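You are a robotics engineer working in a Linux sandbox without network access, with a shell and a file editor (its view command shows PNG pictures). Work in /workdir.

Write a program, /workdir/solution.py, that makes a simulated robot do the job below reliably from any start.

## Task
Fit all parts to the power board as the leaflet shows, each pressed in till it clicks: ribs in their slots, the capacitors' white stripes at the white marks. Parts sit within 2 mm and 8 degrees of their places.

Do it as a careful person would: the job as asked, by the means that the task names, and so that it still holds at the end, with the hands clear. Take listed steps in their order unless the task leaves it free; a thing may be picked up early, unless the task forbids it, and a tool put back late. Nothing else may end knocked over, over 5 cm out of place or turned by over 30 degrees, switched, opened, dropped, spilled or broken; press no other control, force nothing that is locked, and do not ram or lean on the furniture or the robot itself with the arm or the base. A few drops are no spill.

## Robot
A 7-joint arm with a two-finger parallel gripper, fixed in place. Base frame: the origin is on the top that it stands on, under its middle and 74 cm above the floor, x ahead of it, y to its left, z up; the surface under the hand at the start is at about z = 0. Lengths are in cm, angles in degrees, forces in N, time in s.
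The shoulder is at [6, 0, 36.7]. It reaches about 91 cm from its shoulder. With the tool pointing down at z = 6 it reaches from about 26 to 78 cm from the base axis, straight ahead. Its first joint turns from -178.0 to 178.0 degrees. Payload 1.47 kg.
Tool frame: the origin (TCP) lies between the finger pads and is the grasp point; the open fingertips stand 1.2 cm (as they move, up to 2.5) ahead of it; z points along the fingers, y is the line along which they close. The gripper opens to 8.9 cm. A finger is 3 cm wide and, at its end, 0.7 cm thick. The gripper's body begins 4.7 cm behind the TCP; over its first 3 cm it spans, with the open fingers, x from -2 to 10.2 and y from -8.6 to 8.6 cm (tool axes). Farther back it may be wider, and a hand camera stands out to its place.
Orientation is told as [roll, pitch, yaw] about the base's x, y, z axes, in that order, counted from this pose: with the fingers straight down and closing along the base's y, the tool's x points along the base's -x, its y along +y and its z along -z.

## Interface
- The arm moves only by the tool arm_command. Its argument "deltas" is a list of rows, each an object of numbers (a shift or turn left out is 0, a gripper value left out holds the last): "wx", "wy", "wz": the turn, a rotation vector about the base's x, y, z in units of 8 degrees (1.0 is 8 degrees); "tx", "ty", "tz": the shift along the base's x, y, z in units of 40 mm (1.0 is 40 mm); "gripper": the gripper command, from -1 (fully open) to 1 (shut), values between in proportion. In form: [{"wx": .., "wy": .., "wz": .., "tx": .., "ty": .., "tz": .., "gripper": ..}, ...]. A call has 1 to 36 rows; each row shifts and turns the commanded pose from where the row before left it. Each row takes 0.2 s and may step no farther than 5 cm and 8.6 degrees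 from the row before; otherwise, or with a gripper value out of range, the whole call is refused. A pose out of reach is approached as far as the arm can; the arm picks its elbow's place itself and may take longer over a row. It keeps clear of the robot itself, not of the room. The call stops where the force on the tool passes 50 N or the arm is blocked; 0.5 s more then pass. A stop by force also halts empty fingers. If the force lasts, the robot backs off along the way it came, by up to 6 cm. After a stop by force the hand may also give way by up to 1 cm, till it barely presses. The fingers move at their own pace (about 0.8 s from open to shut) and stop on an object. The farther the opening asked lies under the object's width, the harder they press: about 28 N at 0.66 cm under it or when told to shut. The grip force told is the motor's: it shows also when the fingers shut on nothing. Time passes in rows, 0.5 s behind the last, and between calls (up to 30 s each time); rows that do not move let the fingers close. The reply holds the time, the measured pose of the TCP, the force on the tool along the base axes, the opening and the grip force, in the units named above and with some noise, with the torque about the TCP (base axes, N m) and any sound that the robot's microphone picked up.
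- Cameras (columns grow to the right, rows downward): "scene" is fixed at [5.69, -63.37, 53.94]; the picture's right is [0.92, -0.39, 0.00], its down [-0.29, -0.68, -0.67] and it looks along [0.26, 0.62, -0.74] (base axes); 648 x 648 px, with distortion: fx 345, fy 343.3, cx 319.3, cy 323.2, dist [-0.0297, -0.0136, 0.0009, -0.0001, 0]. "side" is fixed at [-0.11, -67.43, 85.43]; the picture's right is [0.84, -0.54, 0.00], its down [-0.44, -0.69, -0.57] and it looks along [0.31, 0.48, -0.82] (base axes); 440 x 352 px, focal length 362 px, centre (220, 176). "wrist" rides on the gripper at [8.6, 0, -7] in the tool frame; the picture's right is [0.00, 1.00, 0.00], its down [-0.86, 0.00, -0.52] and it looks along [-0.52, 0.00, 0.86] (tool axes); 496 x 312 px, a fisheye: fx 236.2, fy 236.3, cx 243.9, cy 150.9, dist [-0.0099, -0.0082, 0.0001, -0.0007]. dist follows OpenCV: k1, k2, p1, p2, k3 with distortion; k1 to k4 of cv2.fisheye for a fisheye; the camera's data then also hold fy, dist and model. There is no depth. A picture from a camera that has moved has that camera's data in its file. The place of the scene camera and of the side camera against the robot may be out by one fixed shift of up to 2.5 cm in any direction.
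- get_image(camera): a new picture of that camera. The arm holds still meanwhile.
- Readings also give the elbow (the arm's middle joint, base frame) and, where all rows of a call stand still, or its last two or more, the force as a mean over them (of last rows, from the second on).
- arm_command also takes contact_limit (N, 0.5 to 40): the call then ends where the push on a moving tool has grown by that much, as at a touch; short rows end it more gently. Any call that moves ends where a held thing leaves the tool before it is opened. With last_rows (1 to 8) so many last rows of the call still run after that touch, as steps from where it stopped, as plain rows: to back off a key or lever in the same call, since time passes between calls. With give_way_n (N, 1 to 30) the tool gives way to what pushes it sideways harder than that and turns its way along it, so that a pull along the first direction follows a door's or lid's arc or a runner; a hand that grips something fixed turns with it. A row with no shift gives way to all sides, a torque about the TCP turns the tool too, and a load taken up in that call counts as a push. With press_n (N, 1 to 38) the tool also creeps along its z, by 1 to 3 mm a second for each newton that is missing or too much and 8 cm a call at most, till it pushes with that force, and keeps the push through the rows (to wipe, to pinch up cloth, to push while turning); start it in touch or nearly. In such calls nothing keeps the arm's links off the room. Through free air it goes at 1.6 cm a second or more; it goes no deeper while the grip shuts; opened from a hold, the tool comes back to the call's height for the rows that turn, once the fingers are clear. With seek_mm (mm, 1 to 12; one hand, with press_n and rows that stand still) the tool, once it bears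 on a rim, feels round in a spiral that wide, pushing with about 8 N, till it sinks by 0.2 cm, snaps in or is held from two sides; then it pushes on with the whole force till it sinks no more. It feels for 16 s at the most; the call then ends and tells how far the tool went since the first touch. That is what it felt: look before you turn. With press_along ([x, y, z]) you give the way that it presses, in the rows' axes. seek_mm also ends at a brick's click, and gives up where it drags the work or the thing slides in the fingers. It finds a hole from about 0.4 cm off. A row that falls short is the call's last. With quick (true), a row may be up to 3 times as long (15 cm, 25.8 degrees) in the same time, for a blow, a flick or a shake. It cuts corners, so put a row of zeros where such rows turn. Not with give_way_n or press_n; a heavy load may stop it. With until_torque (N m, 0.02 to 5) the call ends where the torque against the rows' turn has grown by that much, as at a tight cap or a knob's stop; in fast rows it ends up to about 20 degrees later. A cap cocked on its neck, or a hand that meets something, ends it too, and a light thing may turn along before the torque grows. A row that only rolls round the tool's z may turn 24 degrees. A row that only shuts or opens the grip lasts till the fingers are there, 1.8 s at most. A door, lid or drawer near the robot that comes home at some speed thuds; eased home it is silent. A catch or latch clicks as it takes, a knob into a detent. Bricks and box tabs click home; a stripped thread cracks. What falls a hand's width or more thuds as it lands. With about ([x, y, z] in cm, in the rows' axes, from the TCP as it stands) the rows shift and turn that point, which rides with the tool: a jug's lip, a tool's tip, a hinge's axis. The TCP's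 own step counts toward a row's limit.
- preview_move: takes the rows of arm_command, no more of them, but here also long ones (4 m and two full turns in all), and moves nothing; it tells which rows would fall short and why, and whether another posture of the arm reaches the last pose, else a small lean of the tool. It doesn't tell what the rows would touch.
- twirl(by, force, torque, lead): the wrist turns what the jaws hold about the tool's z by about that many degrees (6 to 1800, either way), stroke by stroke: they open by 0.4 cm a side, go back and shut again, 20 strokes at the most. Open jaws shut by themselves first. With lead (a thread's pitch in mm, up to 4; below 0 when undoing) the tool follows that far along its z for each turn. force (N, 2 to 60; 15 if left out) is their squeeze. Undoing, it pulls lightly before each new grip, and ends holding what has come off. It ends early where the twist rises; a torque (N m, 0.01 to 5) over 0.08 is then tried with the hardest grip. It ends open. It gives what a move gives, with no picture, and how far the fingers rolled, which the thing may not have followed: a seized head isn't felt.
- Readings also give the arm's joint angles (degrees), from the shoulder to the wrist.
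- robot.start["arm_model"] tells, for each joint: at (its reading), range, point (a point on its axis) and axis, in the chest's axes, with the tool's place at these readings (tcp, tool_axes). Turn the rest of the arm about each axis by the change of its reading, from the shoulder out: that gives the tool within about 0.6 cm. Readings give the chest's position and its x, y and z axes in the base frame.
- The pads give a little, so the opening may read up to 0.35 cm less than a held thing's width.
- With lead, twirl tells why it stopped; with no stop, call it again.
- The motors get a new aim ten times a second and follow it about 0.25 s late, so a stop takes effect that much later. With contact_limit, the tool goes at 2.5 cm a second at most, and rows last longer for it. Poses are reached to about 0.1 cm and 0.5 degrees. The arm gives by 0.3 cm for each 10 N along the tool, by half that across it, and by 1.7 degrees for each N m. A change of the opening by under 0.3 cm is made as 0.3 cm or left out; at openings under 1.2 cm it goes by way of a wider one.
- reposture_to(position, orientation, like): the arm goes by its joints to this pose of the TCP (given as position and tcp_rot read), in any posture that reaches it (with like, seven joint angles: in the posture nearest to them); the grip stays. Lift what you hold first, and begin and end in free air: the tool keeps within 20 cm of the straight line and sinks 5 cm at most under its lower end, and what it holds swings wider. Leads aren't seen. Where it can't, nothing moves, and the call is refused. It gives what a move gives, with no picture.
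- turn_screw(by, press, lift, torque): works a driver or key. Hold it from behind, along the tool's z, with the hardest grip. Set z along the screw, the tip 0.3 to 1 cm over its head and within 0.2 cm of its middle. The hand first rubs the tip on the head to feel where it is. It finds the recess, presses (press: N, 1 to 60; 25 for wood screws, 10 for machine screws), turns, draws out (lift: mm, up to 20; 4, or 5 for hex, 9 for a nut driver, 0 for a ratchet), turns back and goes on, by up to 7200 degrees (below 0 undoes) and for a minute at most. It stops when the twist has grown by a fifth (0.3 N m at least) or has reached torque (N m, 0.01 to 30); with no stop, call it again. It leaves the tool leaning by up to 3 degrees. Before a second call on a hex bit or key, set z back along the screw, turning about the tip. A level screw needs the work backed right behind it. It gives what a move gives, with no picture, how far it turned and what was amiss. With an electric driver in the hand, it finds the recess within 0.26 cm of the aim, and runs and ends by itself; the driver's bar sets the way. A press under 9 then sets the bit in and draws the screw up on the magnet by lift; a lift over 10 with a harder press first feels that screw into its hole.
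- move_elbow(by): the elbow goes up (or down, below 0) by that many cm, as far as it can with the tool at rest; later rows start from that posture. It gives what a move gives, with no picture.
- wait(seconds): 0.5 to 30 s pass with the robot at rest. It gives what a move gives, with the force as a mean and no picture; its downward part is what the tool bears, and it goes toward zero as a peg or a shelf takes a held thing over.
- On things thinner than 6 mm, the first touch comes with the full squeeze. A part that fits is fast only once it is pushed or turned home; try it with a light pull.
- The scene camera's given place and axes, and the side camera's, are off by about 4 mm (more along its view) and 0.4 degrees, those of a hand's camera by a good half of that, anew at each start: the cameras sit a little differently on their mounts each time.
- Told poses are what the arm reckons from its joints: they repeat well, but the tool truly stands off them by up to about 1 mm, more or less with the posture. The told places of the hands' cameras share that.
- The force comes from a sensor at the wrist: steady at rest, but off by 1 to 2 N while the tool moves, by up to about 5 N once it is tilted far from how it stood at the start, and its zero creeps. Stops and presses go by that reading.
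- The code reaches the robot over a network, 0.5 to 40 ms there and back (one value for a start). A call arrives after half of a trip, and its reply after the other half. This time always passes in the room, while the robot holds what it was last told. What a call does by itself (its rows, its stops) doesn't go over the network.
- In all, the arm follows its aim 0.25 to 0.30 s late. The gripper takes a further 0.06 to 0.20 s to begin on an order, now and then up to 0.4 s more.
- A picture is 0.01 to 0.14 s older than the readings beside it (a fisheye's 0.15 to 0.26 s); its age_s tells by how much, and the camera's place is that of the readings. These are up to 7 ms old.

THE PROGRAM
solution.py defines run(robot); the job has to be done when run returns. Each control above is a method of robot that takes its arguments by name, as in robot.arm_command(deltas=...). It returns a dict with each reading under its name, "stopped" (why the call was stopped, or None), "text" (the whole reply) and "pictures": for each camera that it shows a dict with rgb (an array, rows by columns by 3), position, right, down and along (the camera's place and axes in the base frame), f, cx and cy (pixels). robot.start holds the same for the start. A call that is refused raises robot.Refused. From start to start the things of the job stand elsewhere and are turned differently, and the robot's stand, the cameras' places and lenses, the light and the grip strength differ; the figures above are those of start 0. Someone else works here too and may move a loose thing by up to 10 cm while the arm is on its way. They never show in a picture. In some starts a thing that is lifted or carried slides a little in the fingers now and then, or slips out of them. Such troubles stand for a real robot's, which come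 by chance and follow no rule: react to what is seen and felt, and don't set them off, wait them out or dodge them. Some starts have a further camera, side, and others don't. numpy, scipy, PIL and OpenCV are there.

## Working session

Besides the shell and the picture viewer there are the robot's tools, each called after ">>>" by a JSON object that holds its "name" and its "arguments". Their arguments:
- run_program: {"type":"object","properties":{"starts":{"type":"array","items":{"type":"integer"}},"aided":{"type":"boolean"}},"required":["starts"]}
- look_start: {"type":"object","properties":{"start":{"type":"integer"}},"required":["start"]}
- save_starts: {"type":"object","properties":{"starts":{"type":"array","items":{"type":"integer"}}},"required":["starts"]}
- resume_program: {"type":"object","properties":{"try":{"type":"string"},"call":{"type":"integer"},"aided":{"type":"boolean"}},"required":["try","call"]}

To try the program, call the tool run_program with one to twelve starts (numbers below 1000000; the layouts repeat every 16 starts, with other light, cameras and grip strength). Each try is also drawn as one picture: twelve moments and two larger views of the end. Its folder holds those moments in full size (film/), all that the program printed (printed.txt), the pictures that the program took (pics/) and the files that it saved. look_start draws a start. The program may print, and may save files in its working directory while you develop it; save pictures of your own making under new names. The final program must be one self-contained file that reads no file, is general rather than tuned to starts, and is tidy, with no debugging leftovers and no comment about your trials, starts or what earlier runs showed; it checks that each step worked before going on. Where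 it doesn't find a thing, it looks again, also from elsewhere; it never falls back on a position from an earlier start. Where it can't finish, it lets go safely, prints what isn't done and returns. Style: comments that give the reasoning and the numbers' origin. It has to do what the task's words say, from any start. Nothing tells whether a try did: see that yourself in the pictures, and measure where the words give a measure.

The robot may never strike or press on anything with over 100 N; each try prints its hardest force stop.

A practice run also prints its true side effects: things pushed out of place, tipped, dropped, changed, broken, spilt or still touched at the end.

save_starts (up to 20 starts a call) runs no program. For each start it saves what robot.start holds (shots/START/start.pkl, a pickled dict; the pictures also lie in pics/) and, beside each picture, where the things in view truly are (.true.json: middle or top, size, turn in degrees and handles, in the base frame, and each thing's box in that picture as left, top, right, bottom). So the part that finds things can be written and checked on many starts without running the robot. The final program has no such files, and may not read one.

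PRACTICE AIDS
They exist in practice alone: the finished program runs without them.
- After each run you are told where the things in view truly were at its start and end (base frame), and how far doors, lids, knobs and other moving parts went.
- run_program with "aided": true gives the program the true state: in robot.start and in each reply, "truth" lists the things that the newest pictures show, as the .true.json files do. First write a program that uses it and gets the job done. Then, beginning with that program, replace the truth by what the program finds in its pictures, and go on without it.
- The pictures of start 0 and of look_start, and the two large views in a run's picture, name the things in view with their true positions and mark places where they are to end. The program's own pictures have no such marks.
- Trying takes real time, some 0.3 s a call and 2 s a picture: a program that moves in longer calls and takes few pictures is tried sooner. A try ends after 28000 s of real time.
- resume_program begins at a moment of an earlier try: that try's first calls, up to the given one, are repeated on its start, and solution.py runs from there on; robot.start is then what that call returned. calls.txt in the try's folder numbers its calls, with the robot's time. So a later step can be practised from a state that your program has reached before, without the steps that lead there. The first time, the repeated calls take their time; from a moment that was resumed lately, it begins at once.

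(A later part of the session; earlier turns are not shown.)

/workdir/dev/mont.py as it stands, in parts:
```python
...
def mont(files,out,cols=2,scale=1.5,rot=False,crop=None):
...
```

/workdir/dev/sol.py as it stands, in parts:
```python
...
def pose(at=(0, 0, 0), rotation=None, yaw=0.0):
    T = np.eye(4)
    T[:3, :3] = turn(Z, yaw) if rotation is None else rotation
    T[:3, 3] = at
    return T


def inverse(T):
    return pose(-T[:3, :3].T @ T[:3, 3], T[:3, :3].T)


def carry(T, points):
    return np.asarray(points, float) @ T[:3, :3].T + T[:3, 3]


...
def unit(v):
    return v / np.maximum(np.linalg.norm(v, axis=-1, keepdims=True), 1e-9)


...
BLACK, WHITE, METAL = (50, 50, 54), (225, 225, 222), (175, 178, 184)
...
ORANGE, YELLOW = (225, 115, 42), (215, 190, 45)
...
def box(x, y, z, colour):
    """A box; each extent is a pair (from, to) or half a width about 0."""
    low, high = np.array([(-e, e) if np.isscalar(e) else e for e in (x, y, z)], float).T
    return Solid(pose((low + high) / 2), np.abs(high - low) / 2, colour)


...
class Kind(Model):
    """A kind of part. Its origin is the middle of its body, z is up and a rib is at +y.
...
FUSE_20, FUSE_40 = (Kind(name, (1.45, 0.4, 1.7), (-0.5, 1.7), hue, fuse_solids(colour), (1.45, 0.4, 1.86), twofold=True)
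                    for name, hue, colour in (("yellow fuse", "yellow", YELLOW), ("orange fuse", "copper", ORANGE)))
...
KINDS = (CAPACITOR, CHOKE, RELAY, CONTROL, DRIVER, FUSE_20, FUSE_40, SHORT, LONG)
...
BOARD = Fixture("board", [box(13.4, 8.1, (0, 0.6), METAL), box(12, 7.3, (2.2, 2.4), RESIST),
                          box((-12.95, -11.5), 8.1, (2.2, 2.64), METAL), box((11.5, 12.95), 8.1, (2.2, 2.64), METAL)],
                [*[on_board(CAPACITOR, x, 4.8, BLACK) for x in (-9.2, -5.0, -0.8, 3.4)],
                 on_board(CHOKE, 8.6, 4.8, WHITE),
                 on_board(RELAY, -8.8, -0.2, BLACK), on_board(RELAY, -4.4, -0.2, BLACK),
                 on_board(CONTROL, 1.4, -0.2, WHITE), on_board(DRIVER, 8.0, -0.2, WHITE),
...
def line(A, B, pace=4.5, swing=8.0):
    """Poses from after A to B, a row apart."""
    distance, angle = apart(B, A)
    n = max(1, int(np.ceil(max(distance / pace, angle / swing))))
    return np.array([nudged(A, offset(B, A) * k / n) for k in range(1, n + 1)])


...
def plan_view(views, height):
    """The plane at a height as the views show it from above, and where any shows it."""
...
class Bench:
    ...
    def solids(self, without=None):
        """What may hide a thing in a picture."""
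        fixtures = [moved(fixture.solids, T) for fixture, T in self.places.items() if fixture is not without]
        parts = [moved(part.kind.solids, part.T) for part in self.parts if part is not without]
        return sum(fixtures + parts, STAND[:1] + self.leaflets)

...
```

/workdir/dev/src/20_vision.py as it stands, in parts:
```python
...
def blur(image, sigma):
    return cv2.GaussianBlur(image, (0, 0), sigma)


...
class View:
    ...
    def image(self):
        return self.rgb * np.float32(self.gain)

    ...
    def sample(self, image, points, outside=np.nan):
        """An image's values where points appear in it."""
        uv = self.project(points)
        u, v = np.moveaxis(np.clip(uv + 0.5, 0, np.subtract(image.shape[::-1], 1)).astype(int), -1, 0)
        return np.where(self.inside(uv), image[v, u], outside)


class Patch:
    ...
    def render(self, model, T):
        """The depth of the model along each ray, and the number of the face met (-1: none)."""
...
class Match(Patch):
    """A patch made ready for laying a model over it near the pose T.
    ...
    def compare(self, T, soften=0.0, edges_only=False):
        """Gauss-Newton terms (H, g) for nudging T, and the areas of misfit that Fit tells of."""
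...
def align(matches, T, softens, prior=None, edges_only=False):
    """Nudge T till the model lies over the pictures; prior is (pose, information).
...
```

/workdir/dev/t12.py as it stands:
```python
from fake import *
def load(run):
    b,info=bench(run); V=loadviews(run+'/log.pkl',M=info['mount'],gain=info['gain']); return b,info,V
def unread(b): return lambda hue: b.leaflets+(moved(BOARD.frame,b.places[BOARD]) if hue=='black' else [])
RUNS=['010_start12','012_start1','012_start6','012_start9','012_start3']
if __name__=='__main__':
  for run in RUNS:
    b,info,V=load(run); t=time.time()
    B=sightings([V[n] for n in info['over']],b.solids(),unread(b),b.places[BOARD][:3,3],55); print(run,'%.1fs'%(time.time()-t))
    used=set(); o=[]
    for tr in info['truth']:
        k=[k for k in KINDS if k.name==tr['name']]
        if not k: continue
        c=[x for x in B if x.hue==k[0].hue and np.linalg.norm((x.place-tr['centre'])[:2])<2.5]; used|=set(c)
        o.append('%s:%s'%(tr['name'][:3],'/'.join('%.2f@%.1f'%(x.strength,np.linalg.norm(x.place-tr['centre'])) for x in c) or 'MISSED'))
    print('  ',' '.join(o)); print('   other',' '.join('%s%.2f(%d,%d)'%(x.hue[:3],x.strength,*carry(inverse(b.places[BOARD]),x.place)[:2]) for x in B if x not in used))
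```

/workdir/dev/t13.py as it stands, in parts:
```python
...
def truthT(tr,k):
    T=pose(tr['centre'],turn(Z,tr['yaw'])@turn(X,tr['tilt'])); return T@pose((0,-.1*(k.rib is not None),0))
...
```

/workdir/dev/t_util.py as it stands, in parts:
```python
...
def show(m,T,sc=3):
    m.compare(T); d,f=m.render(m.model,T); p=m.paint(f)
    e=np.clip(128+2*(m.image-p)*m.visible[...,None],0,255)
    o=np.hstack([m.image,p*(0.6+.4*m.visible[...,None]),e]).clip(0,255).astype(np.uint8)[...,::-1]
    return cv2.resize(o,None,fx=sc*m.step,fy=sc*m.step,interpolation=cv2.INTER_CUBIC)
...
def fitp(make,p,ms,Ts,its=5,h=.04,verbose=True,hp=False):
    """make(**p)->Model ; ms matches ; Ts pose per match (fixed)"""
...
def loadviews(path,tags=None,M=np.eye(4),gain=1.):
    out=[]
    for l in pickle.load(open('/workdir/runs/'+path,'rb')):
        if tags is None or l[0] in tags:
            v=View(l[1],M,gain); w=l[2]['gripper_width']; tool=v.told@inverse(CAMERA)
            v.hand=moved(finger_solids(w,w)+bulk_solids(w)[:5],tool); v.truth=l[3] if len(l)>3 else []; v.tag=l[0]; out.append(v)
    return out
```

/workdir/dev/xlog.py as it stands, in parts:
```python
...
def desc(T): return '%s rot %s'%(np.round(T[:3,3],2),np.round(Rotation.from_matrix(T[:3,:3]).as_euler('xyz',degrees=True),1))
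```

View /workdir/v/m.png

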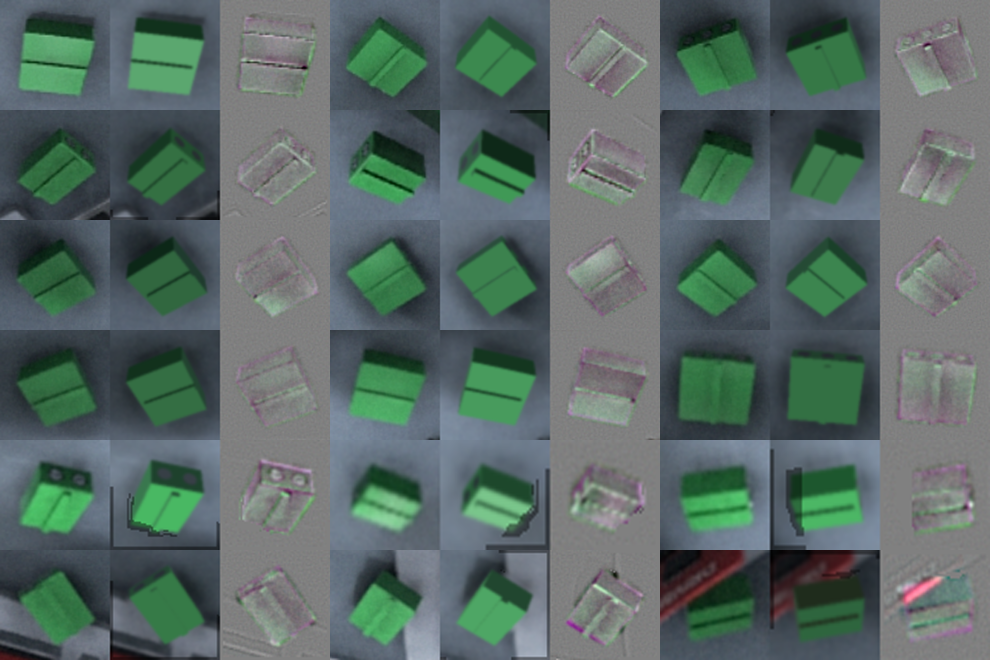

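```bash
cd /workdir/dev; cat > t20.py <<'E'
from t13 import *
for run in RUNS[:4]:
    b,info,V=load(run)
    for tag,name,T,tr in pickle.load(open('rec_%s.pkl'%run,'rb')):
        if 'terminal' not in name: continue
        k=[k for k in KINDS if k.name==name][0]; T=pose(T[:3,3],truthT(tr,k)[:3,:3]); out=[]
        for v in [v for v in V if v.tag==tag]:
            facing=unit(v.T[:3,3]-T[:3,3])@T[:3,2]
            g=np.stack(np.meshgrid(np.linspace(-1,1,15)*(k.half[0]-.25),np.linspace(-.3,.3,5),[1.5*np.sign(facing)]),-1).reshape(-1,3)
            r,gg,bb=np.moveaxis(blur(v.image,.5),-1,0); gr=(2*gg-r-bb)/(r+gg+bb+20)
            s=v.sample(gr,carry(T,g)); top=v.sample(gr,carry(T,g[:,[0,2,1]]*[1,0,3]+[0,.65,0]))
            out.append('%5.2f: %.2f %.2f %.2f /%.2f'%(facing,*np.percentile(s,[20,50,85]),np.median(top)))
        print(run[-3:],name[:5],' | '.join(out))
E
python3 t20.py
```

```text
t12 short  0.75: 0.05 0.21 0.37 /0.40 | -0.16: 0.32 0.33 0.37 /0.48 |  0.69: 0.07 0.22 0.35 /0.42
t12 long  -0.26: 0.23 0.28 0.33 /0.41 | -0.15: 0.14 0.18 0.24 /0.43 |  0.36: 0.14 0.22 0.32 /0.43
rt1 short  0.73: 0.06 0.22 0.37 /0.53 |  0.39: 0.21 0.28 0.38 /0.27 |  0.13: 0.13 0.17 0.28 /0.51
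rt1 long   0.45: 0.12 0.21 0.32 /0.48 |  0.50: 0.18 0.30 0.46 /0.50 | -0.12: 0.29 0.32 0.33 /0.45
rt6 short  0.34: 0.10 0.26 0.38 /0.45 | -0.68: 0.32 0.35 0.39 /0.44 | -0.19: -0.16 0.06 0.12 /0.46
rt6 short -0.47: 0.15 0.27 0.33 /0.40 | -0.19: 0.04 0.08 0.12 /0.45 | -0.94: -0.12 -0.11 -0.08 /-0.12
rt6 long  -0.34: 0.20 0.27 0.33 /0.41 |  0.21: 0.21 0.26 0.33 /0.43 | -0.43: 0.27 0.36 0.43 /0.44
rt9 short  0.44: 0.15 0.29 0.41 /0.43 |  0.42: 0.13 0.18 0.29 /0.51 | -0.56: 0.40 0.43 0.48 /0.38
rt9 long  -0.07: 0.15 0.20 0.23 /0.34 | -0.47: 0.40 0.43 0.46 /0.46 |  0.55: 0.10 0.31 0.47 /0.45
```

```bash
cd /workdir/dev; cat > t21.py <<'E'
from t13 import *
V=loadviews('004_start15/log.pkl',['yellow fuse up'],he(np.load('he15.npy')),.85)
tr=[t for t in V[0].truth if t['name']=='yellow fuse'][0]; print(tr); T=truthT(tr,FUSE_20)
def make(foot,blade_x,wide,top,hx,hy,low): 
    return Kind('f',(1.45,.4,1.7),None,'yellow',[box(hx,hy,(foot,top),YELLOW),*[box((x-wide,x+wide),.04,(low,foot),METAL) for x in(-blade_x,blade_x)]],(0,0,0))
p=dict(foot=-.5,blade_x=.72,wide=.4,top=1.7,hx=1.45,hy=.4,low=-1.7)
for i in range(3):
    k=make(**p); ms=[Match(v,k,T,[],1,2,.5) for v in V]; T=align(ms,T,(.5,0,0,0,0)).T; print(desc(T))
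    p=fitp(make,p,ms,[T]*4)
for m in ms: m.model=make(**p)
mont([cv2.resize(show(m,T,3),(480,160)) for m in ms],'../v/m.png',2,1)
E
python3 t21.py
```

```text
{'name': 'yellow fuse', 'centre': [50.1, 2.0, 1.7], 'size': [2.9, 0.8, 3.4], 'yaw': 90.0, 'tilt': 0, 'foot_top_z': [0.0, 3.4]}
[50.01  2.05  1.65] rot [ 1.9  0.8 90.4]
0.0876 {'foot': -0.349, 'blade_x': 0.784, 'wide': 0.406, 'top': 1.694, 'hx': 1.456, 'hy': 0.403, 'low': -1.828} last step 0.019
[50.03  2.06  1.65] rot [ 1.2  0.5 90.4]
0.0866 {'foot': -0.359, 'blade_x': 0.805, 'wide': 0.407, 'top': 1.695, 'hx': 1.453, 'hy': 0.399, 'low': -1.825} last step 0.009
[50.03  2.06  1.65] rot [ 1.2  0.5 90.4]
0.0861 {'foot': -0.356, 'blade_x': 0.798, 'wide': 0.415, 'top': 1.69, 'hx': 1.458, 'hy': 0.402, 'low': -1.815} last step 0.009
```

View /workdir/v/m.png

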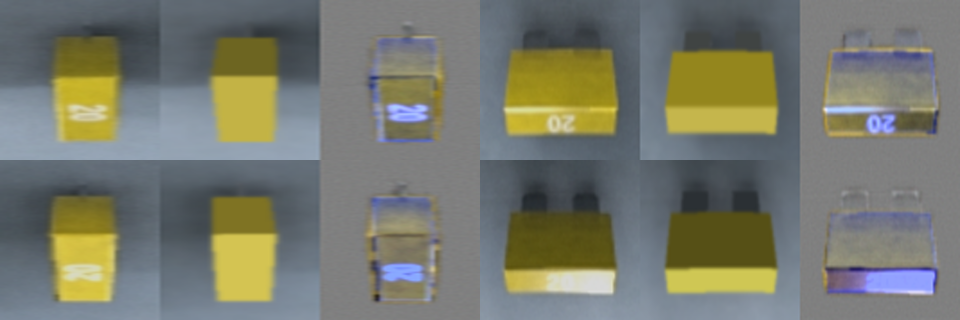

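```bash
cd /workdir/dev; cat > t22.py <<'E'
from t13 import *
C={}
for run in RUNS[:4]:
    b,info,V=load(run)
    for tag,name,T,tr in pickle.load(open('rec_%s.pkl'%run,'rb')):
        k=[k for k in KINDS if k.name==name][0]
        for v in [v for v in V if v.tag==tag]:
            m=Match(v,k,T,b.solids(),1,1); m.compare(T); d,f=m.render(k,T)
            for n in np.unique(f[f>=0]):
                w=(cv2.erode(np.uint8(f==n),np.ones((3,3),np.uint8))>0)&m.visible
                if w.sum()>12: C.setdefault((name.split()[-1] if 'term' in name else name,tuple(int(c) for c in k.colours[n])),[]).append(np.median(m.image[w],0))
for key,c in sorted(C.items()):
    c=np.array(c); b=c.sum(1); o=np.argsort(b); n=len(c)
    print(key,n,'dark',np.median(c[o[:max(1,n//3)]],0).round(),'mid',np.median(c[o[n//3:max(n//3+1,2*n//3)]],0).round(),'bright',np.median(c[o[-max(1,n//4):]],0).round())
E
python3 t22.py
```

```text
('block', (70, 170, 85)) 65 dark [21. 52. 34.] mid [41. 81. 58.] bright [ 69. 154.  88.]
('block', (85, 90, 92)) 6 dark [34. 57. 44.] mid [48. 63. 86.] bright [83. 89. 89.]
('capacitor', (45, 70, 170)) 149 dark [24. 38. 76.] mid [ 36.  52. 109.] bright [ 56.  79. 157.]
('capacitor', (175, 178, 184)) 23 dark [59. 68. 75.] mid [69. 77. 88.] bright [140. 147. 158.]
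('capacitor', (225, 225, 222)) 32 dark [ 78.  86. 107.] mid [149. 153. 162.] bright [249. 252. 262.]
('control card', (45, 70, 170)) 17 dark [25. 41. 81.] mid [26. 50. 97.] bright [ 58.  79. 136.]
('control card', (50, 50, 54)) 22 dark [ 7. 10. 21.] mid [18. 21. 30.] bright [44. 52. 69.]
('driver card', (50, 50, 54)) 23 dark [16. 10. 12.] mid [21. 19. 23.] bright [44. 45. 49.]
('driver card', (175, 48, 52)) 21 dark [84. 28. 31.] mid [97. 47. 52.] bright [151.  76.  82.]
('orange fuse', (175, 178, 184)) 1 dark [122.  75.  57.] mid [122.  75.  57.] bright [122.  75.  57.]
('orange fuse', (225, 115, 42)) 58 dark [80. 48. 30.] mid [114.  79.  47.] bright [264. 146.  75.]
('relay', (50, 50, 54)) 65 dark [16. 18. 22.] mid [32. 36. 40.] bright [57. 60. 64.]
('relay', (175, 178, 184)) 20 dark [87. 90. 93.] mid [132. 136. 143.] bright [183. 185. 196.]
('relay', (225, 225, 222)) 24 dark [161. 161. 161.] mid [206. 205. 204.] bright [258. 258. 258.]
('ring choke', (50, 50, 54)) 22 dark [14. 15. 18.] mid [27. 28. 32.] bright [47. 48. 53.]
('ring choke', (180, 110, 50)) 25 dark [36. 18.  7.] mid [56. 33. 18.] bright [136.  87.  44.]
('yellow fuse', (215, 190, 45)) 30 dark [79. 74. 30.] mid [110. 100.  49.] bright [226. 203.  67.]
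```

```bash
cd /workdir/dev; cat > t23.py <<'E'
from t13 import *
o=[]
for run in RUNS:
    b,info,V=load(run); plan,seen=plan_view([V[n] for n in info['over']],0); B=b.places[BOARD]
    x,y=np.meshgrid(np.arange(-60,60,.25),np.arange(35,-45,-.25)); P=carry(B,np.stack([x,y,0*x],-1))
    im=cv2.remap(plan*seen[...,None],np.float32((P[...,1]+100)/.5),np.float32((P[...,0]+100)/.5),cv2.INTER_LINEAR).clip(0,255).astype(np.uint8)[...,::-1].copy()
    c=carry(inverse(B),(6,0,0)); 
    for r in (30,45,60): cv2.circle(im,(int((c[0]+60)*4),int((35-c[1])*4)),r*4,(0,255,255),1)
    cv2.line(im,(0,240),(480,240),(0,0,255),1)
    o.append(im); print(run,desc(B),c.round())
mont(o,'../v/m.png',2,1)
E
python3 t23.py
```

```text
010_start12 [38.98 34.07 -0.  ] rot [-0.1 -0.1 -0.1] [-33. -34.  -0.]
012_start1 [ 24.73 -23.49  -0.  ] rot [   0.    -0.1 -135.2] [ -3. -30.   0.]
012_start6 [ 35.96 -34.    -0.  ] rot [   0.1   -0.1 -179.9] [ 30. -34.  -0.]
012_start9 [34.11 31.04 -0.  ] rot [  0.1  -0.2 -90.4] [ 31. -28.  -0.]
012_start3 [34.11 41.04  0.  ] rot [  0.1  -0.1 -90.1] [ 41. -28.  -0.]
```

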